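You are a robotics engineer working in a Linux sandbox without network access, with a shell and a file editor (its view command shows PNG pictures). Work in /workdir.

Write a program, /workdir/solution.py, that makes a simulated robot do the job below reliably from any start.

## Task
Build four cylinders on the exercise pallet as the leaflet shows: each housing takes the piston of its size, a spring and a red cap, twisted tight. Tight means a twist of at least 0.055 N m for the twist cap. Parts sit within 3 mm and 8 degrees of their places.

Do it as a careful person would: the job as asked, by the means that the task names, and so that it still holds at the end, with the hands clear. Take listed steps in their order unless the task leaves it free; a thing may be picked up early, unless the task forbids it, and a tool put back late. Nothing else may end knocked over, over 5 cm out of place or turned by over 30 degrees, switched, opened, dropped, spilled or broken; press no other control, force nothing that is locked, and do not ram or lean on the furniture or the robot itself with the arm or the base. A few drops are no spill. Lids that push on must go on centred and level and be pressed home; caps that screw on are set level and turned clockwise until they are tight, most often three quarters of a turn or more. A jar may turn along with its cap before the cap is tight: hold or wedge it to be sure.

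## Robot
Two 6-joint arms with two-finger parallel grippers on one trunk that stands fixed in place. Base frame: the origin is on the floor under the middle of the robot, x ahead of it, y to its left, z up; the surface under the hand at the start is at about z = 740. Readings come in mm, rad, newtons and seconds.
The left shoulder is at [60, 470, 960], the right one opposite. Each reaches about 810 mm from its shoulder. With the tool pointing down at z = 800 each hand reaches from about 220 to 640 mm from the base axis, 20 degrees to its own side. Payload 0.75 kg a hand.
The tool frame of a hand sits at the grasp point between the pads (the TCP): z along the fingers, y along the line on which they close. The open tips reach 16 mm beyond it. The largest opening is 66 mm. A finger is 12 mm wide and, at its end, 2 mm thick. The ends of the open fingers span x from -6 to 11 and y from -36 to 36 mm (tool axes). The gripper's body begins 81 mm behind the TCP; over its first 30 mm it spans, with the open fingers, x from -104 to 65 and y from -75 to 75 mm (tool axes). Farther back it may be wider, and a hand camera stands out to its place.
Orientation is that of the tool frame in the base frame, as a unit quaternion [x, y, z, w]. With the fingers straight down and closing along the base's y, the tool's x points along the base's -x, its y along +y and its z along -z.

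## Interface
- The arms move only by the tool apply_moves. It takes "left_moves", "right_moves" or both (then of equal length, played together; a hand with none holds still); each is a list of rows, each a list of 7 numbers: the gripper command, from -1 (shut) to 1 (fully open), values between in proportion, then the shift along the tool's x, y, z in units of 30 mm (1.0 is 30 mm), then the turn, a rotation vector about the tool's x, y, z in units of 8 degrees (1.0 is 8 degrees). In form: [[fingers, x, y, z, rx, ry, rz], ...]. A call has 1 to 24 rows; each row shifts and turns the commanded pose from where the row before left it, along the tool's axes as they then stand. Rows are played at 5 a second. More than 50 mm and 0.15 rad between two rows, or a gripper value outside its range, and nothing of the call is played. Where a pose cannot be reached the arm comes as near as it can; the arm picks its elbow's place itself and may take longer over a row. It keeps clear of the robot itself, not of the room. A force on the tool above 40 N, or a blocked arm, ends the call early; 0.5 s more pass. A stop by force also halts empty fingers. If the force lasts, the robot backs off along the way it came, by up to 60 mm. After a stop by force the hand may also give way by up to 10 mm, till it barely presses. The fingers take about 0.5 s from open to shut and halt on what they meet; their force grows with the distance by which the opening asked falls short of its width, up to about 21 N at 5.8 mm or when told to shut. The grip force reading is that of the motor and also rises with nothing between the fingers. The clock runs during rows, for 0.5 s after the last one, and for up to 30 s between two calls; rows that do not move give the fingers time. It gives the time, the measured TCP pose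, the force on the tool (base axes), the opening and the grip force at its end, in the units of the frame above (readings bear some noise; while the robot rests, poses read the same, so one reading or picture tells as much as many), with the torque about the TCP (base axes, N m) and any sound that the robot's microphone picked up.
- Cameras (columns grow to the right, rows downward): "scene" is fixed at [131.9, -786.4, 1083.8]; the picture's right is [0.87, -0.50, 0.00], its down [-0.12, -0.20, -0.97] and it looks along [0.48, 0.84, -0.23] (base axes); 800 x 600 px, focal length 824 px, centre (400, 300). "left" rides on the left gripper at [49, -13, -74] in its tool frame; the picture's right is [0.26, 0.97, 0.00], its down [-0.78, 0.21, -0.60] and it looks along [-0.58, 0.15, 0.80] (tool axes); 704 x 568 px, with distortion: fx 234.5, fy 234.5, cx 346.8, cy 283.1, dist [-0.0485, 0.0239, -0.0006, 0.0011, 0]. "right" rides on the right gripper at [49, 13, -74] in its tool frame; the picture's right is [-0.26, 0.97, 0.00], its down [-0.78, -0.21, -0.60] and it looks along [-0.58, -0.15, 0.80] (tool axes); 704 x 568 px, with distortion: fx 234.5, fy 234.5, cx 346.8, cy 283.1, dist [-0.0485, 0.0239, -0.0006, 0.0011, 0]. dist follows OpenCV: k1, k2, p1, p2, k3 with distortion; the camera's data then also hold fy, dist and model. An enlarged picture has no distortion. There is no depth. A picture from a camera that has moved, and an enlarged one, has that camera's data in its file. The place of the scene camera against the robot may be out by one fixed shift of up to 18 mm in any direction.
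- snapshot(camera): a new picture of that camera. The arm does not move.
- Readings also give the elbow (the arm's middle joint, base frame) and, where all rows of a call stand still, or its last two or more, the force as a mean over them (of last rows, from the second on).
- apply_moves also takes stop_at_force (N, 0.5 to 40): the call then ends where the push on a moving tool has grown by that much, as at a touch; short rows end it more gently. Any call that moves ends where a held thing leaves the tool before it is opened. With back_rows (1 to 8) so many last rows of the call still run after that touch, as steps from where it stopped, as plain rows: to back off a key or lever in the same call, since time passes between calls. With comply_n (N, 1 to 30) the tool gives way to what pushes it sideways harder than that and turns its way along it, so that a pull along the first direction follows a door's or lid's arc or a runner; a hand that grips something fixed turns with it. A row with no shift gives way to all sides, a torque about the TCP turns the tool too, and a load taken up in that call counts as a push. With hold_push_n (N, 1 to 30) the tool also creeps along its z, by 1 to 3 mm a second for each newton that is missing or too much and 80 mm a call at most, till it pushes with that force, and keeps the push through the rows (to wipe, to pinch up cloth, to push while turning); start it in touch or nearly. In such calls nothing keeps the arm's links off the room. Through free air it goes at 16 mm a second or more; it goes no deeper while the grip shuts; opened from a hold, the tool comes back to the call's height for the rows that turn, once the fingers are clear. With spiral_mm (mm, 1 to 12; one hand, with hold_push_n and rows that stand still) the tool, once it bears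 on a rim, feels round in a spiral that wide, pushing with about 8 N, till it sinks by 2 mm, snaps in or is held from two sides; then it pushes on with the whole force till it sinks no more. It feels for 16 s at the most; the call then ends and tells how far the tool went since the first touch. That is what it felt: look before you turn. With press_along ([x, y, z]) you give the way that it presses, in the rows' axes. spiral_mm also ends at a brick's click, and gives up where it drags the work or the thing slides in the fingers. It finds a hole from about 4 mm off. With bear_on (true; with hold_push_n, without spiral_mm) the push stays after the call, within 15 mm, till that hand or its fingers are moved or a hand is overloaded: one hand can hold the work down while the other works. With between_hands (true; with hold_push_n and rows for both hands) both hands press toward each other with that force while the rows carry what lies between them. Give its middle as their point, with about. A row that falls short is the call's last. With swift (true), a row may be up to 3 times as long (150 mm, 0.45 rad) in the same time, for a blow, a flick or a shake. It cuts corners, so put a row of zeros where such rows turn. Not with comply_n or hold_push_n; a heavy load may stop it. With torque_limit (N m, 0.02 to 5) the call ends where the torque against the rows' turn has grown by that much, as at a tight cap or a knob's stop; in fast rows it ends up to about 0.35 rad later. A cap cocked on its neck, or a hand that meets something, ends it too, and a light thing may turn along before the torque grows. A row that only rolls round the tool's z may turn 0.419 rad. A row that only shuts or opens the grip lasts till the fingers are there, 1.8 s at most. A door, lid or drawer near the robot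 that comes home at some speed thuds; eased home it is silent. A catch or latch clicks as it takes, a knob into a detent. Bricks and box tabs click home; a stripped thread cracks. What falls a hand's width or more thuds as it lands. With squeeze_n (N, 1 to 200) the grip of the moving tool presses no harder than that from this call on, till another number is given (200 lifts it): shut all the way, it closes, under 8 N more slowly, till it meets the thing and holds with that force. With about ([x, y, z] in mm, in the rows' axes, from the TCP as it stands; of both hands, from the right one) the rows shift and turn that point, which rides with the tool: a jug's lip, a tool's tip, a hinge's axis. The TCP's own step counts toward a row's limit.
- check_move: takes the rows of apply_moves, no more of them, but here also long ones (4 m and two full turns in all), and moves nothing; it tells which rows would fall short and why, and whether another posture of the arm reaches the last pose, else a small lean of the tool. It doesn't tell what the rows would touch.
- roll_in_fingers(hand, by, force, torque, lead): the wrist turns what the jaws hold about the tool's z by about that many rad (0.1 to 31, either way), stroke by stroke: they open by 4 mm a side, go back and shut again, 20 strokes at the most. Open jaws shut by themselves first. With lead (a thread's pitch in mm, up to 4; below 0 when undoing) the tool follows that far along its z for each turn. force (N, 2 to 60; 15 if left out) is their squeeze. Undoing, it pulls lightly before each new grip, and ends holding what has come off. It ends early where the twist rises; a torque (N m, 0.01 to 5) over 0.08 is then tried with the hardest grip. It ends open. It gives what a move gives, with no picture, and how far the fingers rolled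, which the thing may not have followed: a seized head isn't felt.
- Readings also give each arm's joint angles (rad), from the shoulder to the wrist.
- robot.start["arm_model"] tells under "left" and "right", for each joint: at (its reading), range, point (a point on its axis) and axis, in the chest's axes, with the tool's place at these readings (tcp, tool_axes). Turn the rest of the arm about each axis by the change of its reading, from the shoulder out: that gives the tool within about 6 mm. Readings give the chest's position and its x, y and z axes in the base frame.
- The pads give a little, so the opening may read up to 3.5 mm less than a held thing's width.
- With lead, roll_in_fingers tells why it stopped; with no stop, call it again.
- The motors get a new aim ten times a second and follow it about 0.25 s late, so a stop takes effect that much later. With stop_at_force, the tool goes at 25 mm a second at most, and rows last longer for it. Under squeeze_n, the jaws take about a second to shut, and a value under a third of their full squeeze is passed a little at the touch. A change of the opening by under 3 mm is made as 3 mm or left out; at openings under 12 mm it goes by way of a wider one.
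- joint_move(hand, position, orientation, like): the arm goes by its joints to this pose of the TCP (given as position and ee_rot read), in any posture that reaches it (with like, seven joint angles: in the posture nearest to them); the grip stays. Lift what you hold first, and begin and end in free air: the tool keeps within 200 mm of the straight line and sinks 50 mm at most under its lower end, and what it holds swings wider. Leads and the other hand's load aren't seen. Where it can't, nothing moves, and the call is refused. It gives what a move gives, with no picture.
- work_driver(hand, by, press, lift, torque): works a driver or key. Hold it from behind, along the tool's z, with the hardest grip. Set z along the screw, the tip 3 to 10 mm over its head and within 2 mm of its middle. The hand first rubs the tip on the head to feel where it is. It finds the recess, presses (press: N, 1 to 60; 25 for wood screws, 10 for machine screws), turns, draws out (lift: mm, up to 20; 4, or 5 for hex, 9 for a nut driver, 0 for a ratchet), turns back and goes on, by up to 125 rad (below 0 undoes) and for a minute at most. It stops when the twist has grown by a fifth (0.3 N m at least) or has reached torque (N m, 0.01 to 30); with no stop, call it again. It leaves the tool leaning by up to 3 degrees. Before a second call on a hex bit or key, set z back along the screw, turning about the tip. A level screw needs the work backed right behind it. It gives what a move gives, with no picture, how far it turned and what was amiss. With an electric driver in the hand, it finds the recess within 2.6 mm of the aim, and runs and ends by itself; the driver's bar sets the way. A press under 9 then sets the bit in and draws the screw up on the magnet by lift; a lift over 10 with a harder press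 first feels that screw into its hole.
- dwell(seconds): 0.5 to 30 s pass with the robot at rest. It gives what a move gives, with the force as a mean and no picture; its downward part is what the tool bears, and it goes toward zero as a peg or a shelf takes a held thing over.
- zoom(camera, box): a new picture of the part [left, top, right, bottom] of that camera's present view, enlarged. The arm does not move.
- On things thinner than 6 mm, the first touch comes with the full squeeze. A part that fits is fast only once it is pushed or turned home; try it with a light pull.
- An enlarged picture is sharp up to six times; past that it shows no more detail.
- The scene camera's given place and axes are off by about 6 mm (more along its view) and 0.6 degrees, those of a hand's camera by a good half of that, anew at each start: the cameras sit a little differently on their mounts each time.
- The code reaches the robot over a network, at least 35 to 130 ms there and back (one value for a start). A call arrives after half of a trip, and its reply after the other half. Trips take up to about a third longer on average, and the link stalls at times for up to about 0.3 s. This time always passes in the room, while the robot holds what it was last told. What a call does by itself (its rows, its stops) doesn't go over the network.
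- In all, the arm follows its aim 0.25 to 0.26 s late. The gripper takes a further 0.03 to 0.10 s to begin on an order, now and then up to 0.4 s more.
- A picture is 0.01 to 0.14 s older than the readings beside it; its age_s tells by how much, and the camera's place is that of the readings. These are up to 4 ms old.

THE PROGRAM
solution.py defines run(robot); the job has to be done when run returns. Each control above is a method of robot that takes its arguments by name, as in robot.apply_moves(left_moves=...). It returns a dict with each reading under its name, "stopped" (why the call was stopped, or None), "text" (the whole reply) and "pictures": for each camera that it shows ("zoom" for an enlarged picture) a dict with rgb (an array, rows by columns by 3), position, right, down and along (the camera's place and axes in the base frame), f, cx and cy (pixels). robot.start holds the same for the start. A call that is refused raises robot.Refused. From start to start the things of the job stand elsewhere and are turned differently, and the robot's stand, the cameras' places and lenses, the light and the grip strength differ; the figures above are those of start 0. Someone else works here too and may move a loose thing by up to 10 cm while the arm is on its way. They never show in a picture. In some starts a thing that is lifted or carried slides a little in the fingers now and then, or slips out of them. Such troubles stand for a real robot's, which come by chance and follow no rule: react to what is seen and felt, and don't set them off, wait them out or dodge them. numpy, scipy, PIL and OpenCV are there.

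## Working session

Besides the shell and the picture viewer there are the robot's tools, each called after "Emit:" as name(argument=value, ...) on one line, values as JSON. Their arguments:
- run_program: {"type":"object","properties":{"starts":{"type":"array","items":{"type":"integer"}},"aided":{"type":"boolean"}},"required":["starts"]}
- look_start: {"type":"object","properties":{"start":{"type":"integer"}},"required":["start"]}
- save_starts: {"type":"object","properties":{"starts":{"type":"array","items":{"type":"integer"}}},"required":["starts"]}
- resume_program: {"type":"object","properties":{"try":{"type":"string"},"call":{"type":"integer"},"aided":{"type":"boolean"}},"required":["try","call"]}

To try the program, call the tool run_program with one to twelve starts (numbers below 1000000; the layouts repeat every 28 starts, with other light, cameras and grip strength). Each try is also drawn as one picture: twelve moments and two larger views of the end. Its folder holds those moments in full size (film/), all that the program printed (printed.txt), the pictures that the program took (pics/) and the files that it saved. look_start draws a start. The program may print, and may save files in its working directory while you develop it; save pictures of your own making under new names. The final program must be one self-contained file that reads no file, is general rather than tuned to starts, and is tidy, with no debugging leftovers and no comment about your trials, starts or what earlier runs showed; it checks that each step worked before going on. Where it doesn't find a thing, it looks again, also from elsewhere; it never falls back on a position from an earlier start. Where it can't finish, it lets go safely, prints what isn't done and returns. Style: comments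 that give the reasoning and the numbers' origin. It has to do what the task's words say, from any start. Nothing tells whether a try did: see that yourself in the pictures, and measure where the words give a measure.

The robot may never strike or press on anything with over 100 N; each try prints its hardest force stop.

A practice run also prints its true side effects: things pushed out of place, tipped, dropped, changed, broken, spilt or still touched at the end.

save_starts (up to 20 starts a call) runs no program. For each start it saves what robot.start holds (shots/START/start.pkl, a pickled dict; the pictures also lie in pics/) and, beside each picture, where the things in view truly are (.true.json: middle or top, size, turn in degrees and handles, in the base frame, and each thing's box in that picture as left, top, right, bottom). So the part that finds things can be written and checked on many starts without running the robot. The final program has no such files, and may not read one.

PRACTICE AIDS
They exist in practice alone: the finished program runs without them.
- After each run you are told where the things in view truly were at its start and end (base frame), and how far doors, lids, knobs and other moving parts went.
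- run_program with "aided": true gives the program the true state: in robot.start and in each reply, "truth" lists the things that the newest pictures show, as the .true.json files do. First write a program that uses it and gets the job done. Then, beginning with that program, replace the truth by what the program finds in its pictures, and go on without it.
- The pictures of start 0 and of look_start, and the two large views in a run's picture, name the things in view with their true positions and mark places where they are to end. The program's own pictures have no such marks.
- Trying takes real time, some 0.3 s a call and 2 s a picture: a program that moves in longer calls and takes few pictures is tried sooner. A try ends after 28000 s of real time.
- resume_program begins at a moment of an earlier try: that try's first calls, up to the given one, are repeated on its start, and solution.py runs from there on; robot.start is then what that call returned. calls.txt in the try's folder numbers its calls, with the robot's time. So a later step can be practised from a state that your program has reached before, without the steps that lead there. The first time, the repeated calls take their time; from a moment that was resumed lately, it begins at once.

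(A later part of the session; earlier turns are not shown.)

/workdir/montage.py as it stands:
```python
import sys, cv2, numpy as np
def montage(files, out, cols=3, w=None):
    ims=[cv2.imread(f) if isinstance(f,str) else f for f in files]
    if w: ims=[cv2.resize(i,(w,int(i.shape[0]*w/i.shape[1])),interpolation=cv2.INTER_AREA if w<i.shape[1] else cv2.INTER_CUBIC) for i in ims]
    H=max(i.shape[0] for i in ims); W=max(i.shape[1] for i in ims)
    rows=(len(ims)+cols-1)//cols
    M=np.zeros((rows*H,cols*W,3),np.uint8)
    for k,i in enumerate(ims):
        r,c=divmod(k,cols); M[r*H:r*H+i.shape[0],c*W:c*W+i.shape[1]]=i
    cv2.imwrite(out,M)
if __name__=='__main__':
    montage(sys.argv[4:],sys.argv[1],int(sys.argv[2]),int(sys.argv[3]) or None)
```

```bash
cd /workdir; cat src/a_base.py src/b_vision.py
```

```text
import itertools

import cv2
import numpy as np
from numpy.lib.stride_tricks import sliding_window_view
from scipy.optimize import least_squares
from scipy.spatial import ConvexHull
from scipy.spatial.transform import Rotation

# ---------------------------------------------------------------- geometry

UP = np.array([0.0, 0.0, 1.0])
DEG = np.pi / 180
norm = np.linalg.norm


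def unit(v):
    v = np.asarray(v, float)
    return v / np.maximum(norm(v, axis=-1, keepdims=True), 1e-12)


def rot(v):
    """The rotation matrix of a rotation vector."""
    return cv2.Rodrigues(np.asarray(v, float))[0]


def rotvec(R):
    return Rotation.from_matrix(R).as_rotvec()


def angle(a, b):
    return np.arccos(np.clip(unit(a) @ unit(b), -1, 1))


def swing(a, b):
    """The least rotation that takes direction a to direction b."""
    return rot(unit(np.cross(a, b)) * angle(a, b))


def pose(R=np.eye(3), p=(0, 0, 0)):
    T = np.eye(4)
    T[:3, :3], T[:3, 3] = R, p
    return T


def inv(T):
    return pose(T[:3, :3].T, -T[:3, :3].T @ T[:3, 3])


def apply(T, P):
    return np.asarray(P, float) @ T[:3, :3].T + T[:3, 3]


def shifted(T, d):
    return pose(T[:3, :3], T[:3, 3] + d)


def turned(T, R, about):
    return pose(R @ T[:3, :3], about + R @ (T[:3, 3] - about))


def level(az):
    return np.array([np.cos(az), np.sin(az), 0.0])


def between(A, B, t):
    """The pose a share t of the way from A to B."""
    return pose(A[:3, :3] @ rot(t * rotvec(A[:3, :3].T @ B[:3, :3])), A[:3, 3] + t * (B[:3, 3] - A[:3, 3]))


def apart(A, B):
    """The distance and the angle between two poses."""
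    return norm(A[:3, 3] - B[:3, 3]), norm(rotvec(A[:3, :3].T @ B[:3, :3]))
from a_base import *  # DEV
# ---------------------------------------------------------------- shapes
# A shape tells which of its edges a camera sees: points, tangents, and for
# each the direction in which the picture gets brighter (zero if unknown).


def ring(r, z, bright=0, centre=(0, 0), step=1.5):
    n = max(12, int(2 * np.pi * r / step))
    a = np.arange(n) * 2 * np.pi / n
    out = np.c_[np.cos(a), np.sin(a), np.zeros(n)]
    return np.c_[r * out + [*centre, z], np.cross(UP, out), bright * out]


def stroke(a, b, bright=(0, 0, 0), step=1.5):
    a, b = np.asarray(a, float), np.asarray(b, float)
    n = max(2, int(norm(b - a) / step))
    t = (np.arange(n)[:, None] + 0.5) / n
    return np.c_[a + t * (b - a), np.tile([*unit(b - a), *bright], (n, 1))]


class Turned:
    """A part of revolution, z up from its foot. Blocks are (r0, r1, z0, z1),
    rims (r, z, +1 if brighter outside), walls (r, z0, z1)."""
    freedom = 5

    def __init__(self, blocks, rims, walls, step):
        self.walls, self.step = walls, step
        self.rims = np.concatenate([ring(*r, step=step) for r in rims])
        self.radius = max(b[1] for b in blocks)
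        self.height = max(b[3] for b in blocks)
        solid = np.zeros((300, 240), np.uint8)  # 0.1 mm cells, z from -2
        for r0, r1, z0, z1 in blocks:
            solid[round(z0 * 10) + 20:round(z1 * 10) + 21, round(r0 * 10):round(r1 * 10) + 1] = 1
        self.solid = cv2.erode(solid, np.ones((5, 5), np.uint8))

    def hides(self, P, eye):
        d = unit(eye - P)
        mid = (([0, 0, self.height / 2] - P) * d).sum(1)
        reach = np.hypot(self.radius, self.height / 2)
        t = np.maximum(mid[:, None] + np.arange(-reach, reach, 0.7), 0.5)
        X = P[:, None] + d[:, None] * t[..., None]
        i = np.clip(X[..., 2] * 10 + 20.5, 0, 299).astype(int)
        j = np.minimum(np.hypot(X[..., 0], X[..., 1]) * 10 + 0.5, 239).astype(int)
        return self.solid[i, j].any(1)

    def edges(self, eye):
        E = [self.rims]
        for (r, z0, z1), s in itertools.product(self.walls, (1, -1)):
            a = np.arctan2(eye[1], eye[0]) + s * np.arccos(min(1, r / np.hypot(*eye[:2])))
            E.append(stroke(r * level(a) + z0 * UP, r * level(a) + z1 * UP, step=self.step))
        E = np.concatenate(E)
        return E[~self.hides(E[:, :3], eye)]


class Convex:
    """A convex solid, darker than what lies behind it."""

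    def __init__(self, corners):
        self.corners = np.array(corners, float)
        self.faces = ConvexHull(self.corners).equations

    def hides(self, P, eye, margin=0.6):
        a = P @ self.faces[:, :3].T + self.faces[:, 3] - margin
        b = self.faces[:, :3] @ eye + self.faces[:, 3] - margin
        t = a / np.where(a == b, 1e-9, a - b)
        enter = np.where(a > 0, t, 0).max(1)
        leave = np.where(b > 0, t, 1).min(1)
        return (enter < leave) & ~((a > 0) & (b > 0)).any(1)


def finger_corners(side, width, length):
    """The hand's frame has the tool's axes and its origin midway between the
    fingertips. A fingertip is 10 x 1.5 mm; the slopes of its four faces were
    measured in the hand cameras' pictures."""
    return [[x, side * (width / 2 + y), -d] for d in (0, length)
            for x in (-5.05 - 0.343 * d, 5.05 + 0.193 * d)
            for y in (0.14 + 0.093 * d, 1.68 + 0.463 * d)]


class Fingers:
    freedom = 3

    def __init__(self, width):
        self.width = width
        self.solids = []
        for s in (1, -1):
            self.solids.append(Convex(finger_corners(s, width, 60)))
            self.solids.append(Convex([[x, s * (width / 2 + y), z] for x, z in
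                                       ((-22, -46), (14, -46), (-32, -62), (25, -58), (-32, -100), (25, -100))
                                       for y in (4, 28)]))

    def hides(self, P, eye):
        return np.any([c.hides(P, eye) for c in self.solids], 0)

    def edges(self, eye):
        E = []
        for s in (1, -1):
            C = np.array(finger_corners(s, self.width, 25))
            ray = C - eye
            side = np.cross(ray.mean(0), [0, 1, 0])
            flat = np.c_[ray[:, 1], ray @ unit(side)] / (ray @ unit(ray.mean(0)))[:, None]
            hull = ConvexHull(flat).vertices
            for i, j in zip(hull, np.roll(hull, 1)):
                if min(i, j) < 4:  # corners 4 to 7 are only where the model ends
                    out = unit(np.cross(ray[i], ray[j]))
                    E.append(stroke(C[i], C[j], out * np.sign(out @ (C[i] - C.mean(0))), 0.8))
        return np.concatenate(E)


class Coil:
    """The spring: black wire, so both of its outlines are dark inside."""
    freedom = 6

    def __init__(self, mean_radius=6.5, wire=0.5, height=17.0, turns=5.5, dead=0.5, lead=1.0, sense=1):
        self.radius, self.height, self.wire = mean_radius + wire, height, wire
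        u = np.linspace(0, turns, int(turns * 30))
        z = np.interp(u, [0, dead, turns - dead, turns], [wire, wire + lead * dead, height - wire - lead * dead, height - wire])
        a = sense * 2 * np.pi * u
        self.line = np.c_[mean_radius * np.cos(a), mean_radius * np.sin(a), z]
        self.along = unit(np.gradient(self.line, axis=0))

    def hides(self, P, eye):
        return np.zeros(len(P), bool)

    def edges(self, eye):
        out = unit(np.cross(self.along, self.line - eye))
        return np.concatenate([np.c_[self.line + s * self.wire * out, self.along, s * out] for s in (1, -1)])


# ---------------------------------------------------------------- pictures


class View:
    """A picture, with its camera's pose (right, down, along as x, y, z)."""

    def __init__(self, picture, camera):
        self.rgb, self.camera = picture["rgb"], camera
        self.f = picture["f"]
        self.centre = np.array([picture["cx"], picture["cy"]]) - 0.5
        if np.any(picture.get("dist", 0)):
            K = np.array([[self.f, 0, self.centre[0]], [0, picture["fy"], self.centre[1]], [0, 0, 1]])
            flat = K.copy()
            flat[1, 1] = self.f
            self.rgb = cv2.undistort(self.rgb, K, np.array(picture["dist"]), None, flat)
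        # The square root evens out the grain between dark and bright parts.
        self.root = np.sqrt(self.rgb.astype(np.float32) + 8)
        self.smooth = cv2.GaussianBlur(self.root, (0, 0), 0.8)
        self.covers = []  # (shape, pose) of things that may stand in the way
        self.maps = {}

    @property
    def eye(self):
        return self.camera[:3, 3]

    def pixel(self, P):
        d = (P - self.eye) @ self.camera[:3, :3]
        return self.centre + self.f * d[..., :2] / np.maximum(d[..., 2:], 1.0)

    def ray(self, uv):
        xy = (np.asarray(uv, float) - self.centre) / self.f
        return np.concatenate([xy, np.ones_like(xy[..., :1])], -1) @ self.camera[:3, :3].T

    def depth(self, p):
        return (p - self.eye) @ self.camera[:3, 2]

    def sample(self, image, uv):
        uv = uv.astype(np.float32)
        return cv2.remap(image, uv[..., 0], uv[..., 1], cv2.INTER_LINEAR, borderMode=cv2.BORDER_REPLICATE)

    def shows(self, P):
        uv = self.pixel(P)
        seen = (uv > 3).all(1) & (uv < np.array(self.rgb.shape[1::-1]) - 4).all(1) & (self.depth(P) > 15)
        for shape, T in self.covers:
            if seen.any():
                back = inv(T)
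                seen[seen] = ~shape.hides(apply(back, P[seen]), apply(back, self.eye))
        return seen

    def outline(self, shape, T, every=1):
        """The visible edges: points, pixels, normals and signs of contrast."""
        E = shape.edges(apply(inv(T), self.eye))[::every]
        P = apply(T, E[:, :3])
        seen = self.shows(P)
        E, P = E[seen], P[seen]
        uv = self.pixel(P)
        t = unit(self.pixel(P + 0.05 * E[:, 3:6] @ T[:3, :3].T) - uv)
        n = np.c_[-t[:, 1], t[:, 0]]
        sign = np.sign(((self.pixel(P + 0.05 * E[:, 6:] @ T[:3, :3].T) - uv) * n).sum(1))
        return P, uv, n, sign

    def edge_maps(self, scale, pad):
        """How well an edge fits at each pixel of the shrunk picture: 16
        directions of rising brightness, then 8 of any change of colour."""
        if (scale, pad) not in self.maps:
            im = cv2.resize(self.root, None, fx=scale, fy=scale, interpolation=cv2.INTER_AREA)
            im = cv2.GaussianBlur(im, (0, 0), 0.6)
            gx, gy = (cv2.Sobel(im, cv2.CV_32F, *k, scale=0.125) for k in ((1, 0), (0, 1)))
            whole = (gx ** 2 + gy ** 2).mean(2) + 1e-6
            maps = []
            for k in range(24):
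                g = gx * np.cos(k * np.pi / 8) + gy * np.sin(k * np.pi / 8)
                g = np.maximum(g.mean(2), 0) ** 2 if k < 16 else (g ** 2).mean(2)
                m = (255 * g / (g + 0.04) * (g / whole) ** 3).astype(np.uint8)
                m = cv2.blur(cv2.dilate(m, np.ones((2, 2), np.uint8), anchor=(0, 0)), (2, 2))
                maps.append(np.pad(m, pad))
            self.maps[scale, pad] = np.array(maps)
        return self.maps[scale, pad]

    def search(self, shape, guesses, reach, grain, keep=6):
        """Slide each guessed pose over the picture by up to reach mm, in steps
        of about grain mm; the best (score, pose) pairs."""
        per_mm = self.f / max(self.depth(guesses[0][:3, 3]), 30)
        scale = min(1.0, round(1 / (grain * per_mm), 2))
        r = int(reach * per_mm * scale) + 1
        windows = sliding_window_view(self.edge_maps(scale, r + 1), (2 * r + 1,) * 2, (1, 2))
        found = []
        for T in guesses:
            P, uv, n, sign = self.outline(shape, T, 2)
            if len(P) < 15:
                continue
            way = np.round(np.arctan2(n[:, 1], n[:, 0]) / (np.pi / 8)).astype(int)
            way = np.where(sign == 0, 16 + way % 8, (way + 8 * (sign < 0)) % 16)
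            u, v = np.round((uv + 0.5) * scale + 0.5).astype(int).T
            score = windows[way, v, u].sum(0, dtype=np.uint32)
            dv, du = np.unravel_index(score.argmax(), score.shape)
            mid = P.mean(0)
            now, then = self.ray(self.pixel(mid)), self.ray(self.pixel(mid) + np.array([du - r, dv - r]) / scale)
            found.append((score.max() / 255 / (len(P) + 10), shifted(T, (then - now) * self.depth(mid))))
        return sorted(found, key=lambda f: -f[0])[:keep]

    def refine(self, shape, T, spans=(8, 5, 3, 2), freedom=None):
        """Pull the shape's edges onto the picture's, looking ever fewer pixels
        to each side. Gives the share of its edges that were found, and the pose."""
        free = freedom or shape.freedom
        score = 0.0
        for span in spans:
            P, uv, n, sign = self.outline(shape, T)
            if len(P) < 15:
                return 0.0, T
            o = np.arange(-1.5 * span - 1, 1.5 * span + 1.1, 0.5)
            line = uv[:, None] + n[:, None] * o[:, None]
            along = np.c_[n[:, 1], -n[:, 0]][:, None]
            profile = sum(self.sample(self.smooth, line + k * along) for k in (-1.5, 0, 1.5)) / 3
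            step = profile[:, 2:] - profile[:, :-2]
            g = np.where(sign[:, None] == 0, np.sqrt((step ** 2).mean(2)), sign[:, None] * step.mean(2))
            before, here, after = g[:, :-2], g[:, 1:-1], g[:, 2:]
            peak = np.maximum(here - 0.04, 0) ** 2 * (here > before) * (here >= after)
            strength = peak / (peak + 0.1 ** 2)
            place = o[2:-2] + np.clip(0.25 * (before - after) / np.minimum(before - 2 * here + after, -1e-6), -0.25, 0.25)
            J = np.stack([((self.pixel(P + 0.01 * d) - uv) * n).sum(1) * 100 for d in np.eye(3)], 1)
            mid = P.mean(0)
            J = np.c_[J, np.cross(P - mid, J) @ T[:3, :3]][:, :free]
            if free == 5:  # a part of revolution must tip about a point of its axis
                mid = T[:3, 3] + T[:3, 2] * ((mid - T[:3, 3]) @ T[:3, 2])
                J[:, 3:] = (np.cross(P - mid, J[:, :3]) @ T[:3, :3])[:, :2]
            x, rows = np.zeros(free), np.arange(len(P))
            for _ in range(6):
                miss = place - (J @ x)[:, None]
                weight = strength * np.exp(-0.5 * (miss / (0.55 * span)) ** 2)
                best = weight.argmax(1)
                w, miss = weight[rows, best], miss[rows, best]
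                x += np.linalg.solve((J.T * w) @ J + np.diag([0.05] * 3 + [10.0] * 3)[:free, :free], (J.T * w) @ miss)
            T = shifted(turned(T, rot(T[:3, :3] @ np.r_[x[3:], np.zeros(6 - free)]), mid), x[:3])
            score = w.sum() / (len(w) + 10)
            self.last = P, uv, n, miss, w  # DEV
        return score, T

    def find(self, shape, guesses, reach, grain, keep=6, freedom=None):
        rough = [self.refine(shape, T, (10, 7, 4), freedom) for _, T in self.search(shape, guesses, reach, grain, keep)]
        fine = [self.refine(shape, T, (4, 3, 2), freedom) for _, T in sorted(rough, key=lambda f: -f[0])[:3]]
        return max(fine, key=lambda f: f[0], default=(0.0, guesses[0]))

    def at_depths(self, guesses, mid, steps):
        """The guesses moved along the line of sight by these many mm."""
        return [shifted(T, d * unit(apply(T, mid) - self.eye)) for T in guesses for d in steps]
```

```bash
cd /workdir; cat src/c_parts.py src/d_arm.py
```

```text
from b_vision import *  # DEV
# ---------------------------------------------------------------- the things
# All sizes are in mm and were measured by fitting outlines to enlarged pictures.

TABLE, BOARD, PLATE, POCKET = 740.0, 748.0, 792.7, 3.85
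POCKETS = {"far left": (56, 34.1), "far right": (56, -34.1), "near left": (-56, 34.1), "near right": (-56, -34.1)}


class Pallet:
    """The top plate, seen from its middle: pockets, centre hole, outline, label."""
    freedom = 6

    def __init__(self):
        E = [ring(2.75, 0, 1, step=0.7)]
        for c in POCKETS.values():
            E += [ring(21.75, 0, -1, c), ring(20.7, 0, 1, c)]
        L, W, cut = 83.1, 57.2, 11
        C = [(L, W - cut, 0), (L - cut, W, 0), (cut - L, W, 0), (-L, W - cut, 0)]
        C += [(-x, -y, 0) for x, y, _ in C]
        E += [stroke(a, b, step=2.5) for a, b in zip(C, C[1:] + C[:1])]
        C = np.array([(-22.65, -57.1, 0), (28, -57.1, 0), (28, -41.1, 0), (-22.65, -41.1, 0)])
        E += [stroke(a, b, np.cross(UP, unit(b - a))) for a, b in zip(C, np.roll(C, -1, 0))]
        self.top = np.concatenate(E)
        self.floors = [(ring(20.6, -POCKET, 0, c), c) for c in POCKETS.values()]

    def edges(self, eye):
        E = [self.top]
        for F, c in self.floors:
            d = eye - F[:, :3]
            E.append(F[norm(F[:, :2] - d[:, :2] * F[:, 2:3] / d[:, 2:] - c, axis=1) < 20.2])
        return np.concatenate(E)


def housing_shape(bore):
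    return Turned([(17.35, 20, 0.65, 24.15), (17.35, 19.4, 0, 25), (bore, 12.3, 0, 24), (0, 20, 0.65, 4)],
                  [(20, 0.65, 0), (20, 24.15, 0), (19.4, 25, 0), (17.35, 25, 1), (12.3, 24, -1), (bore, 24, 1)],
                  [(20, 0.65, 24.15)], 1.5)


def piston_shape(r):
    return Turned([(0, r, 0.5, 3.95), (0, 4.27, 0, 23.8), (0, 3.7, 0, 24.4)],
                  [(r, 0.5, 0), (r, 3.95, 0), (4.27, 23.8, 0), (1.9, 24.4, 1), (4.27, 3.95, 0)],
                  [(r, 0.5, 3.95), (4.27, 3.95, 23.8)], 0.9)


PALLET = Pallet()
SHAPES = {"wide housing": housing_shape(10.8), "narrow housing": housing_shape(8.5),
          "wide piston": piston_shape(9.75), "narrow piston": piston_shape(7.8),
          "spring": Coil(6.55, 0.45, 17.45, 5.47, 0.72, 0.8),
          "cap": Turned([(4.9, 20, 4.4, 7.2), (5.2, 19.2, 4.4, 8), (4.9, 14, 0, 7.2)],
                        [(20, 4.4, 0), (20, 7.2, 0), (4.9, 7.4, 1)], [(20, 4.4, 7.2)], 1.5)}


def tipped(T, mid, tilts):
    """T, tipped about its point mid by each (degrees, number of directions)."""
    return [turned(T, rot(T[:3, :3] @ level(2 * np.pi * k / n) * t * DEG), apply(T, mid))
            for t, n in tilts for k in range(n)]
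from c_parts import *  # DEV
# ---------------------------------------------------------------- the arms
# Lengths as robot.start["arm_model"] gives them. All six joints are counted
# here alike for both arms: three about z, three about y.

SHOULDER = {"left": np.array([60.0, 470, 960]), "right": np.array([60.0, -470, 960])}
UPPER, FORE, WRIST = np.array([59.55, 0, 300]), 300.0, 199.7
TIP = pose(p=(2.5, 0, 16))  # the hand's frame in the tool's
# The joints' ranges, less the ends where the elbow or the wrist is straight.
LOW = np.array([-3.0, -1.75, 0.48, -3.0, 0.25, -3.0])
HIGH = np.array([3.0, 1.18, 3.0, 3.0, 2.15, 3.0])


def about_y(a):
    return np.array([[np.cos(a), 0, np.sin(a)], [0, 1, 0], [-np.sin(a), 0, np.cos(a)]])


def about_z(a):
    return np.array([[np.cos(a), -np.sin(a), 0], [np.sin(a), np.cos(a), 0], [0, 0, 1]])


def forward(side, q):
    A = about_z(q[0]) @ about_y(q[1])
    B = A @ about_y(q[2])
    R = B @ about_z(q[3]) @ about_y(q[4]) @ about_z(q[5])
    return pose(R, SHOULDER[side] + A @ UPPER + B[:, 2] * FORE + R[:, 2] * WRIST)


def inverse(side, T):
    """The joints for a pose of the tool; out of reach, the elbow is straight."""
    w = T[:3, 3] - T[:3, 2] * WRIST - SHOULDER[side]
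    upper, kink = norm(UPPER), np.arctan2(UPPER[0], UPPER[2])
    bend = np.arccos(np.clip((w @ w - upper ** 2 - FORE ** 2) / (2 * upper * FORE), -1, 1))
    az = np.arctan2(w[1], w[0])
    lift = np.arctan2(np.hypot(*w[:2]), w[2]) - np.arctan2(FORE * np.sin(bend), upper + FORE * np.cos(bend))
    M = (about_z(az) @ about_y(lift + bend)).T @ T[:3, :3]
    return np.array([az, lift - kink, bend + kink, np.arctan2(M[1, 2], M[0, 2]),
                     np.arccos(np.clip(M[2, 2], -1, 1)), np.arctan2(M[2, 1], -M[2, 0])])


def leaning(az, lean, roll=0.0):
    """Axes of a hand that points down, leaning toward az, its camera below."""
    return about_z(az) @ about_y(np.pi - lean) @ about_z(roll)


def camera_of(picture):
    axes = np.c_[picture["right"], picture["down"], picture["along"]]
    return pose(Rotation.from_matrix(axes).as_matrix(), picture["position"])


class Arm:
    def __init__(self, robot, side):
        self.robot, self.side = robot, side
        self.errors = np.zeros(12)  # joint offsets, turn of the camera, shift of the shoulder
        self.read(robot.start)
        self.lens = {k: v for k, v in robot.start["pictures"][side].items() if k != "rgb"}
        self.size = robot.start["pictures"][side]["rgb"].shape[1::-1]
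        self.read_mount = inv(forward(side, self.q)) @ camera_of(self.lens)
        self.given_mount = inv(TIP) @ self.read_mount
        self.aim, self.opening = forward(side, self.q), 66.0
        # A joint moves only once its aim leads it by its band of friction; the
        # middle of that band sags with the load and is learnt move by move.
        self.band = np.array([2.0, 17, 10.5, 3.5, 3.5, 3.5]) / 1000
        self.sag, self.way = np.zeros(6), np.zeros(6)

    def read(self, reply):
        s = -1 if self.side == "left" else 1
        q = np.array(reply[self.side + "_joint angles"])[[0, 1, 3, 4, 5, 6]] * [s, 1, 1, s, 1, s]
        self.q = np.round(q / 0.0015) * 0.0015  # the encoders' step
        self.width = reply[self.side + "_width"]
        self.reply = reply
        return reply

    def hand_at(self, q, errors=None):
        e = self.errors if errors is None else errors
        return shifted(forward(self.side, q + e[:6]), e[9:]) @ TIP

    def mount(self, errors=None):
        return pose(rot((self.errors if errors is None else errors)[6:9])) @ self.given_mount

    @property
    def hand(self):
        return self.hand_at(self.q)

    def joints(self, H):
        return inverse(self.side, shifted(H @ inv(TIP), -self.errors[9:])) - self.errors[:6]

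    def reaches(self, H):
        q = self.joints(H)
        return (q > LOW).all() and (q < HIGH).all()

    def play(self, aims, **options):
        """Send the tool's commanded pose through these poses, a row to each."""
        rows, after = [], []
        for T in aims:
            d, a = apart(self.aim, T)
            n = int(max(d / 48, a / 0.14)) + 1  # a row's limits are 50 mm and 0.15 rad
            for P in [between(self.aim, T, (k + 1) / n) for k in range(n)]:
                step = inv(self.aim) @ P
                rows.append([float(x) for x in (self.opening / 33 - 1, *step[:3, 3] / 30, *rotvec(step[:3, :3]) / (8 * DEG))])
                self.aim = P
        for k in range(0, len(rows), 24):
            reply = self.read(self.robot.apply_moves(**{self.side + "_moves": rows[k:k + 24]}, **options))
            if reply["stopped"]:
                print("STOP", reply["stopped"])  # DEV
                self.aim = forward(self.side, self.q + self.sag)
                self.way[:] = 0
                return False
        return True

    def follow(self, path, **options):
        """Lead the joints along a path of readings."""
        aims, last = [], self.q
        for q in path:
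            moving = abs(q - last) > 0.0009
            self.way = np.where(moving, np.sign(q - last), self.way)
            last = np.where(moving, q, last)
            lead = q + self.sag + self.way * self.band
            aims.append(forward(self.side, lead))
        done = self.play(aims + aims[-1:], **options)
        if done and not options:
            self.sag = lead - self.way * self.band - self.q
        return done

    def sweep(self, H):
        """Go to H by the joints, which never leave their ranges on the way."""
        q0, q1 = self.q, self.joints(H)
        d, a = apart(self.hand, H)
        n = int(max(d / 30, a / 0.09, abs(q1 - q0).max() / 0.12)) + 2
        return self.follow([q0 + (q1 - q0) * t for t in (1 - np.cos(np.linspace(0, np.pi, n + 1)[1:])) / 2])

    def glide(self, H, step=6.0, **options):
        """Go straight to H, by step mm a row."""
        start = self.hand
        d, a = apart(start, H)
        n = int(max(d / step, a / 0.06)) + 1
        return self.follow([self.joints(between(start, H, (k + 1) / n)) for k in range(n)], **options)

    def shift(self, d, step=3.0, **options):
        n = int(norm(d) / step) + 1
        return self.play([shifted(self.aim, np.multiply(d, (k + 1) / n)) for k in range(n)], **options)

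    def settle(self, H, sideways=0.7, height=1.0, tries=6):
        for _ in range(tries):
            miss = self.hand[:3, 3] - H[:3, 3]
            if norm(miss[:2]) < sideways and abs(miss[2]) < height and apart(self.hand, H)[1] < DEG:
                return True
            self.glide(H)
        return False

    def fingers(self, opening, squeeze=200):
        self.opening = min(opening, 66.0)
        self.play([self.aim] * 3, squeeze_n=squeeze)

    def look(self, point=None, half=None):
        """A picture; given a point, enlarged to half mm on each side of it."""
        camera = self.hand @ self.mount()
        if point is None:
            picture = self.robot.snapshot(camera=self.side)["pictures"][self.side]
        else:
            L = self.lens
            d = apply(inv(camera), point)
            across = unit(np.cross([0, 1, 0], d))
            rim = [d + half * v for v in (across, -across, unit(np.cross(d, across)), -unit(np.cross(d, across)))]
            K = np.array([[L["f"], 0, L["cx"]], [0, L["fy"], L["cy"]], [0, 0, 1]])
            uv = cv2.projectPoints(np.array(rim), np.zeros(3), np.zeros(3), K, np.array(L["dist"]))[0][:, 0]
            size = np.array(self.size, float)
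            box = size * np.clip((np.ptp(uv, axis=0) / size).max(), 1 / 6, 1)  # sharp up to six times
            corner = np.clip((uv.min(0) + uv.max(0) - box) / 2, 0, size - box)
            picture = self.robot.zoom(camera=self.side, box=[float(x) for x in (*corner, *corner + box)])["pictures"]["zoom"]
        # The joints creep; the picture tells where they were when it was taken.
        q = inverse(self.side, camera_of(picture) @ inv(self.read_mount))
        view = View(picture, self.hand_at(q) @ self.mount())
        view.q, view.hand = q, self.hand_at(q)
        view.covers = [(Fingers(self.width), view.hand)]
        return view
```

```bash
cd /workdir; cat exp.py; cat solution.py
```

```text
# dev harness for experiments
import sys; sys.path.insert(0,'/workdir/src'); sys.path.insert(0,'/workdir')
import pickle,time,os,glob,json
from d_arm import *
np.set_printoptions(precision=2,suppress=True,linewidth=170)
class Counted:
    def __init__(s,robot,n=0): s.__dict__.update(r=robot,n=n,start=robot.start,Refused=robot.Refused)
    def __getattr__(s,name):
        if name.startswith('__'): raise AttributeError(name)
        def f(**k):
            s.n+=1; return getattr(s.r,name)(**k)
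        return f
    def __getstate__(s): return {'n':s.n}
    def __setstate__(s,d): s.__dict__.update(d)
def checkpoint(name,rb,state):
    pickle.dump((rb,state),open(f'ck_{name}.pkl','wb')); print('CHECKPOINT',name,rb.n)
def restore(robot,path):
    rb,state=pickle.load(open('/workdir/runs/'+path,'rb')); rb.__dict__.update(r=robot,start=robot.start,Refused=robot.Refused); return rb,state
def start_no(): return int(os.getcwd().split('start')[-1].split('_')[0])
def truth0(s):
    th={}
    for f in glob.glob(f'/workdir/shots/{s%28}/pics/*.true.json'):
        for t in json.load(open(f))['things']: th[(t['name'],tuple(t['centre']))]=t
    return [th[k] for k in sorted(th)]
def az_to(arm,p): d=np.asarray(p)[:2]-SHOULDER[arm.side][:2]; return np.arctan2(d[1],d[0])
N=[0]
def show(v,items,name):
    im=v.rgb[:,:,::-1].copy()
    for S,T in items:
        for u in v.outline(S,T)[1][::2]: cv2.circle(im,tuple(np.round(u*16).astype(int)),14,(255,0,255),-1,cv2.LINE_AA,4)
    N[0]+=1; cv2.imwrite(f'x{N[0]:02d}_{name}.jpg',im)
def cal_fingers(arm):
    offs=[]
    for w in (20,40):
        arm.fingers(w); H=arm.hand; v=arm.look(H[:3,3],52); v.covers=[]
        sc,T=v.find(Fingers(arm.width),v.at_depths([H],[0,0,0],np.arange(-12,13,2)),15,.4)
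        o=(inv(H)@T)[:3,3]; print('fingers',arm.side,'%.2f'%sc,o); offs.append(o)
    arm.given_mount=shifted(arm.given_mount,-np.mean(offs,0))
def solve(arms,obs,pal):
    def res(p):
        P=pose(about_z(p[26]),[p[24],p[25],PLATE]); out=[]
        for side,q,X in obs:
            a=arms[side]; e=p[:12] if side=='left' else p[12:24]; H=a.hand_at(q,e); T=H@a.mount(e)@X
            out+=[H[:3,3]-apply(P@inv(T),H[:3,3]),rotvec(T[:3,:3]@P[:3,:3].T)/DEG*2.5]
        prior=np.r_[[1.5*DEG]*3,[3*DEG]*3,[.5*DEG]*3,[1.5]*3]
        return np.r_[np.concatenate(out),.5*p[:12]/prior,.5*p[12:24]/prior]
    p=np.r_[arms['left'].errors,arms['right'].errors,pal[:2,3],np.arctan2(pal[1,0],pal[0,0])]
    s=least_squares(res,p,loss='soft_l1',x_scale='jac')
    arms['left'].errors,arms['right'].errors=s.x[:12],s.x[12:24]
    print('solve',len(obs),'rms %.2f'%np.sqrt(np.mean(s.fun[:-24]**2)),s.fun[-30:-24],s.x[24:26],'%.2f'%(s.x[26]/DEG))
    return pose(about_z(s.x[26]),[s.x[24],s.x[25],PLATE])
def see_pallet(arm,pal,rough,covers=()):
    v=arm.look(pal[:3,3],100); v.covers+=list(covers)
    if rough:
        G=[T for y in (-6,-3,0,3,6) for dz in (-9,0,9) for T in tipped(shifted(pal@pose(about_z(y*DEG)),UP*dz),[0,0,0],[(0,1),(4,3)])]
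        sc,T=v.find(PALLET,G,55,1.5,keep=8)
    else: sc,T=v.find(PALLET,[pal],15,1.0)
    return sc,T,v
def calibrate(arms,pal):
    obs=[]
    for arm in arms.values():
        s=1 if arm.side=='left' else -1
        home=pose(leaning(0,0),[330,330*s,900])
        arm.sweep(home); cal_fingers(arm); arm.fingers(66)
        for k,(daz,lean,roll,h) in enumerate([(0,25,0,90),(30,42,0,60),(-30,42,0,60),(0,25,35,70),(0,25,-35,70)]):
            R=leaning(az_to(arm,pal[:3,3])+daz*DEG,lean*DEG,roll*DEG)
            H=pose(R,pal[:3,3]-R@[15,0,h/np.cos(lean*DEG)])
            if not arm.reaches(H): print('unreach',arm.joints(H)); continue
            arm.sweep(H); sc,T,v=see_pallet(arm,pal,k<2)
            print(arm.side,'pallet %.2f'%sc,T[:3,3],rotvec(T[:3,:3])/DEG,'miss',arm.hand[:3,3]-H[:3,3],'sag',arm.sag*1e3)
            if sc>.55: obs.append((arm.side,v.q,inv(v.camera)@T)); pal=solve(arms,obs,pal)
        arm.sweep(home); print('errors',arm.errors[:9]/DEG,arm.errors[9:])
    return pal,obs

GRAIN={'housing':1.0,'piston':.7,'spring':.5,'cap':1.0}
def see(arm,kind,T,reach=12,tilts=((0,1),),depths=(-6,0,6),covers=(),tag='',half=None,v=None):
    S=SHAPES[kind]; mid=[0,0,S.height/2]
    if v is None: v=arm.look(apply(T,mid),half or S.radius+reach+6); v.covers+=list(covers)
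    G=tipped(T,mid,tilts)
    if kind=='spring': G=[g@pose(about_z(a)) for g in G for a in np.arange(6)*np.pi/3]
    sc,X=v.find(S,v.at_depths(G,mid,depths),reach,GRAIN[kind.split()[-1]])
    print('  see',tag,kind,'%.2f'%sc,X[:3,3],'d',X[:3,3]-T[:3,3],'axis',X[:2,2]/DEG); show(v,[(S,X)],tag)
    return sc,X,v
def rep(arm,tag,H=None):
    r=arm.reply; s=arm.side
    print(tag,'#%d'%arm.robot.n,'hand',arm.hand[:3,3],'' if H is None else 'miss %s %s'%(arm.hand[:3,3]-H[:3,3],rotvec(arm.hand[:3,:3]@H[:3,:3].T)/DEG),'F',r[s+'_force'],'T',r[s+'_ft_torque'],'w',r[s+'_width'],r[s+'_gripper_force'],r.get('sound',''))
def least_lean(arm,p,lo=10):
    for l in range(lo,60):
        if all(arm.reaches(pose(leaning(az_to(arm,p),l*DEG),np.asarray(p)+UP*dz)) for dz in (-3,30)): return l*DEG
SAG=np.array([0,-15,0,0,-2,0])/1e3
def slant(arm,p,ro=.6,la=.2):
    az=az_to(arm,p); return -UP+ro*level(az)+la*level(az+np.pi/2)
def go(arm,H,how='glide',step=6,**k):
    arm.sag=SAG.copy()
    return arm.sweep(H) if how=='sweep' else arm.glide(H,step,**k)
def to(arm,p,step=3): arm.shift(p-arm.hand[:3,3],step)
def pick(arm,kind,c,h,opening,lean,squeeze=200,deep=2):
    S=SHAPES[kind]; T=pose(p=np.array(c)-UP*S.height/2); R=leaning(az_to(arm,c),lean); d=slant(arm,c)
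    def grasp(T,back): return pose(R,apply(T,[0,0,h])+R[:,2]*deep-d*back)
    arm.opening=opening
    go(arm,shifted(grasp(T,45),UP*30),'sweep'); go(arm,grasp(T,40))
    sc,T,v=see(arm,kind,T,25,((0,1),(5,3)),(-14,-7,0,7,14),tag='pre')
    to(arm,grasp(T,18)[:3,3],5); sc,T,v=see(arm,kind,T,8,tag='near')
    H=grasp(T,0); to(arm,grasp(T,7)[:3,3]); to(arm,H[:3,3]); rep(arm,'at',H)
    for k in range(3):
        if norm(arm.hand[:3,3]-H[:3,3])>1.2: to(arm,H[:3,3]); rep(arm,'again',H)
    arm.fingers(0,squeeze); rep(arm,'shut',H); X=inv(arm.hand)@T
    go(arm,shifted(arm.hand,UP*30),step=5); rep(arm,'lifted')
    sc,T,v=see(arm,kind,arm.hand@X,8,((0,1),(8,4)),tag='held'); X=inv(v.hand)@T; print('  in hand',X[:3,3])
    return X
def insert(arm,kind,X,P,az,find,enter,depth):
    """P: foot's final place; find(view covers)->P; enter: height over P where it starts to engage"""
    S=SHAPES[kind]; d=slant(arm,P)
    go(arm,shifted(hand_for(arm,X,P+UP*enter-d*40,az),UP*10),'sweep'); go(arm,hand_for(arm,X,P+UP*enter-d*28,az))
    to(arm,hand_for(arm,X,P+UP*enter-d*12,az)[:3,3],4)
    def measure(tag):
        nonlocal X,P
        v=arm.look(apply(arm.hand@X,[0,0,0]),48)
        sc,T,v=see(arm,kind,v.hand@X,6,tag=tag,v=v); X=inv(v.hand)@T
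        v.covers.append((S,T)); P=find(v,P); print('   off',T[:3,3]-P); return T[:3,3]-P
    def foot(): return (arm.hand@X)[:3,3]
    measure('hover')
    arm.shift(P+UP*enter-d*6-foot()); arm.shift(P+UP*enter-d*1-foot()); 
    for k in range(4):
        off=measure('enter')
        if norm(off[:2])<.8: break
        arm.shift(np.r_[-off[:2],min(0,enter-off[2])])
    arm.shift(UP*(enter-depth-off[2])); rep(arm,'down')
    off=measure('down')
    return X,P,off
def hand_for(arm,X,p,az):
    """hand pose that holds the part upright with its foot at p, tool leaning toward az"""
    R=swing(X[:3,2],UP); z=R[:,2]; R=about_z(az-np.arctan2(z[1],z[0]))@R
    return pose(R,p-R@X[:3,3])
import sys; sys.path.insert(0,'/workdir')
from exp import *
def run(robot):
    rb=Counted(robot); L=Arm(rb,'left'); data={}
    rng=np.random.default_rng(1)
    modes=(('a',.6,.2,30),('b',.6,.2,20),('c',.3,.15,35),('d',0,0,35))
    for P,lean in (([464,69,860],20),([464,1,860],30),([576,1,860],42),([576,69,860],35),([480,300,860],20)):
      for name,ro,la,back in modes:
        out=[]
        for i in range(3):
            p=P+rng.uniform(-5,5,3); az=az_to(L,p); R=leaning(az+rng.uniform(-.2,.2),lean*DEG); H=pose(R,p)
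            d=-UP+ro*level(az)+la*level(az+np.pi/2)
            go(L,shifted(H,-d*50+rng.uniform(-20,20,3)),'sweep')
            go(L,shifted(H,-d*15),step=6)
            e=[]; end=shifted(L.aim,p-L.hand[:3,3])
            for k in range(5):
                ts=[1,1,.75,.5,.3,.15,.05,0] if k else [.3,.15,.05,0]
                L.play([shifted(end,-d*back*t) for t in ts]); miss=L.hand[:3,3]-p
                e.append(about_z(-az)@miss); end=shifted(end,-miss)
                L.read(rb.dwell(seconds=1))
            out.append(np.concatenate(e))
        data.setdefault(name,[]).extend(out)
    for n,o in data.items(): print(n,'rms',np.sqrt((np.array(o)**2).mean(0)).round(1))
    pickle.dump(data,open('ctl.pkl','wb'))
```

```bash
cd /workdir; ls runs; ls runs/020_start26; cat runs/020_start26/printed.txt | tail -70; cat runs/020_start26/calls.txt | tail -5
```

```text
003_start0
004_start4
005_start3
006_start4
007_start0
008_start4
009_start4
010_start15
010_start2
010_start6
010_start7
011_start15
011_start45
011_start7
012_start0
013_start0
014_start26
015_start26
016_start26
017_start26
018_start26
019_start26
020_start26
021_start26
calls.txt
ck_cap.pkl
ck_capon.pkl
ck_spring.pkl
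film
film.png
pics
printed.txt
solution.py
x01_pre.jpg
x02_near.jpg
x03_held.jpg
x04_hover.jpg
x05_target.jpg
x06_enter.jpg
x07_target.jpg
x08_down.jpg
x09_target.jpg
x10_spring.jpg
x11_pre.jpg
x12_near.jpg
x13_held.jpg
x14_hover.jpg
x15_target.jpg
x16_enter.jpg
x17_target.jpg
x18_enter.jpg
x19_target.jpg
x20_enter.jpg
x21_target.jpg
x22_enter.jpg
x23_target.jpg
x24_down.jpg
x25_target.jpg
x26_capon.jpg
  see pre spring 0.70 [ 534.27 -159.92  747.25] d [-5.73 -4.92 -0.03] axis [-0.15  0.21]
  see near spring 0.62 [ 534.4  -159.76  747.2 ] d [ 0.13  0.16 -0.04] axis [-0.26  0.01]
at #101 hand [ 534.94 -159.78  757.04] miss [-0.25 -0.57 -0.43] [ 1.   -0.21 -0.31] F [-4.6, -3.9, 1.6] T [-0.05, 0.13, -0.03] w 29.8 0.0 
shut #102 hand [ 535.36 -157.83  757.48] miss [0.17 1.38 0.01] [ 1.02 -0.5  -0.04] F [-6.5, -3.4, 1.8] T [0.06, -0.16, 0.02] w 13.9 7.8 
lifted #103 hand [ 532.41 -157.01  788.91]  F [5.2, 2.9, -4.7] T [0.1, -0.14, -0.03] w 13.9 7.5 
  see held spring 0.62 [ 531.26 -157.48  779.21] d [-0.15  1.38  0.59] axis [ 0.37 -0.71]
  in hand [ 5.96 -0.42  8.34]
  see hover spring 0.79 [455.74 -13.38 827.32] d [-0.   -0.    0.16] axis [-0.53 -0.61]
  see target wide housing 0.74 [460.64  -4.69 789.  ] d [ 0.1  -0.05  0.33] axis [-0.05  0.02]
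   off [-4.89 -8.69 31.33]
  see enter spring 0.76 [461.18  -4.61 818.18] d [ 0.07  0.01 -0.04] axis [-0.77 -0.71]
  see target wide housing 0.73 [460.73  -4.69 789.01] d [ 0.1  -0.    0.01] axis [-0.14 -0.06]
   off [ 0.47  0.09 22.17]
down #113 hand [462.47  -2.47 821.64]  F [-0.9, -2.3, 1.5] T [-0.07, 0.14, -0.01] w 13.9 7.6 
  see down spring 0.68 [461.31  -3.34 811.76] d [-0.14 -0.1   0.1 ] axis [-0.71 -0.72]
  see target wide housing 0.72 [460.58  -4.71 789.38] d [-0.13 -0.02  0.37] axis [-0.07  0.03]
   off [ 0.73  1.37 15.38]
open #115 hand [462.56  -3.1  819.79]  F [-3.8, -5.0, 1.5] T [0.12, -0.02, -0.01] w 21.9 0.0 
CHECKPOINT spring 118
  see pre cap 0.86 [ 604.68 -131.09  757.51] d [-5.32 -5.09 -0.49] axis [-0.19  0.04]
  see near cap 0.82 [ 604.27 -130.86  757.78] d [-0.42  0.23  0.27] axis [-0.27 -0.05]
at #125 hand [ 604.06 -129.53  761.95] miss [-0.6   1.07 -0.96] [-0.05  0.55 -0.02] F [-8.0, -5.0, 1.9] T [0.09, -0.05, -0.03] w 53.9 0.1 
again #126 hand [ 605.51 -128.62  764.  ] miss [0.85 1.98 1.09] [ 0.09  0.33 -0.02] F [-8.6, -3.9, 1.4] T [0.05, -0.17, 0.03] w 53.9 0.1 
again #127 hand [ 605.05 -128.72  762.4 ] miss [ 0.39  1.88 -0.51] [0.04 0.3  0.16] F [2.1, 1.5, 0.8] T [-0.11, 0.1, 0.05] w 53.9 0.1 
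again #128 hand [ 603.56 -132.27  758.48] miss [-1.1  -1.67 -4.43] [-0.11  0.71  0.11] F [3.8, 2.5, 0.5] T [-0.13, 0.15, 0.01] w 53.9 0.0 
shut #129 hand [ 603.3  -131.85  758.48] miss [-1.36 -1.24 -4.43] [-0.06  0.74  0.28] F [2.1, 1.4, 0.9] T [0.03, 0.06, 0.0] w 38.4 21.3 
lifted #130 hand [ 603.9  -131.8   790.54]  F [1.1, 0.2, -5.1] T [0.11, -0.13, -0.03] w 38.4 21.3 
  see held cap 0.77 [ 604.91 -130.69  789.53] d [ 0.05  0.12 -0.31] axis [-0.87  0.08]
  in hand [-0.84 -0.49  2.24]
CHECKPOINT cap 132
  see hover cap 0.75 [459.02 -11.35 829.31] d [ 0.1   0.09 -0.1 ] axis [-0.68 -0.77]
  see target wide housing 0.74 [460.77  -4.87 789.21] d [ 0.22 -0.23  0.54] axis [-0.12  0.09]
   off [-1.7  -6.51 19.5 ]
  see enter cap 0.77 [458.37  -5.31 817.25] d [-0.07 -0.07  0.06] axis [-0.68 -0.72]
  see target wide housing 0.68 [461.84  -4.11 791.72] d [1.12 0.73 2.51] axis [-4.07 -3.28]
   off [-2.01 -0.03  5.02]
  see enter cap 0.77 [460.01  -3.19 818.52] d [ 0.02  0.03 -0.01] axis [-0.71 -0.77]
  see target wide housing 0.66 [460.91  -4.6  789.36] d [ 0.53  0.69 -2.27] axis [0.04 0.07]
   off [-0.92  1.38  8.56]
  see enter cap 0.78 [461.06  -3.56 817.68] d [-0.03 -0.03  0.03] axis [-0.74 -0.64]
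  see target wide housing 0.67 [460.8   -4.85 789.05] d [-0.13 -0.28 -0.31] axis [0.18 0.32]
   off [0.19 1.17 8.03]
  see enter cap 0.77 [461.79  -3.73 817.1 ] d [ 0.02  0.01 -0.02] axis [-0.84 -0.71]
  see target wide housing 0.66 [460.57  -4.63 788.82] d [-0.3   0.11 -0.23] axis [0.35 0.34]
   off [1.09 0.78 7.69]
down #147 hand [461.73  -4.6  814.58]  F [-6.0, -5.7, 8.7] T [-0.17, 0.08, -0.01] w 38.4 21.0 
  see down cap 0.78 [462.45  -2.74 813.96] d [-0.06 -0.04  0.05] axis [-1.14 -1.24]
  see target wide housing 0.73 [461.37  -3.36 790.84] d [0.68 1.15 2.02] axis [-1.67 -1.85]
   off [1.68 1.28 2.54]
CHECKPOINT capon 148
146 197.6 s apply_moves
147 199.0 s apply_moves
148 199.0 s zoom
149 199.3 s zoom
150 199.4 s snapshot
```

View /workdir/start0/pics/000_scene.png

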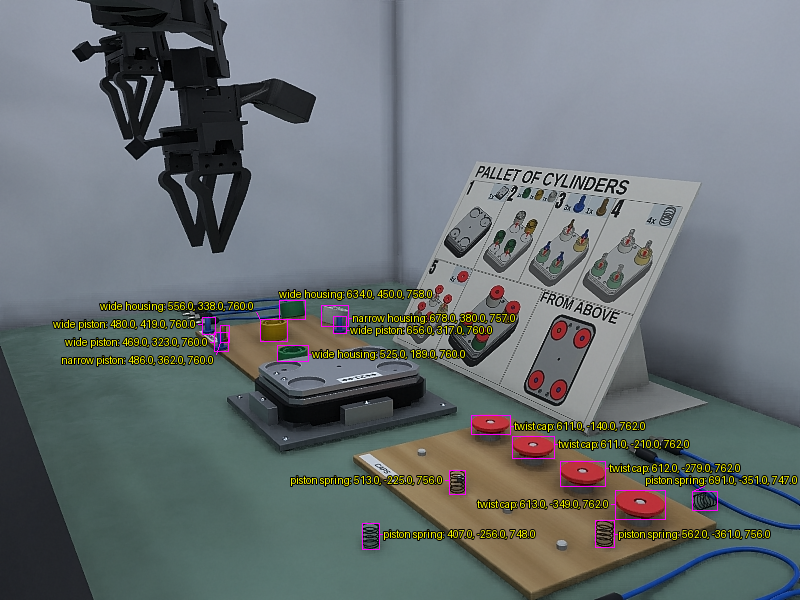

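```bash
cd /workdir; python3 montage.py v/m.png 2 700 runs/020_start26/x13_held.jpg runs/020_start26/x16_enter.jpg runs/020_start26/x24_down.jpg runs/020_start26/x10_spring.jpg; ls runs/020_start26/pics | tail -5
```

```text
175_zoom.png
176_zoom.json
176_zoom.png
177_scene.json
177_scene.png
```

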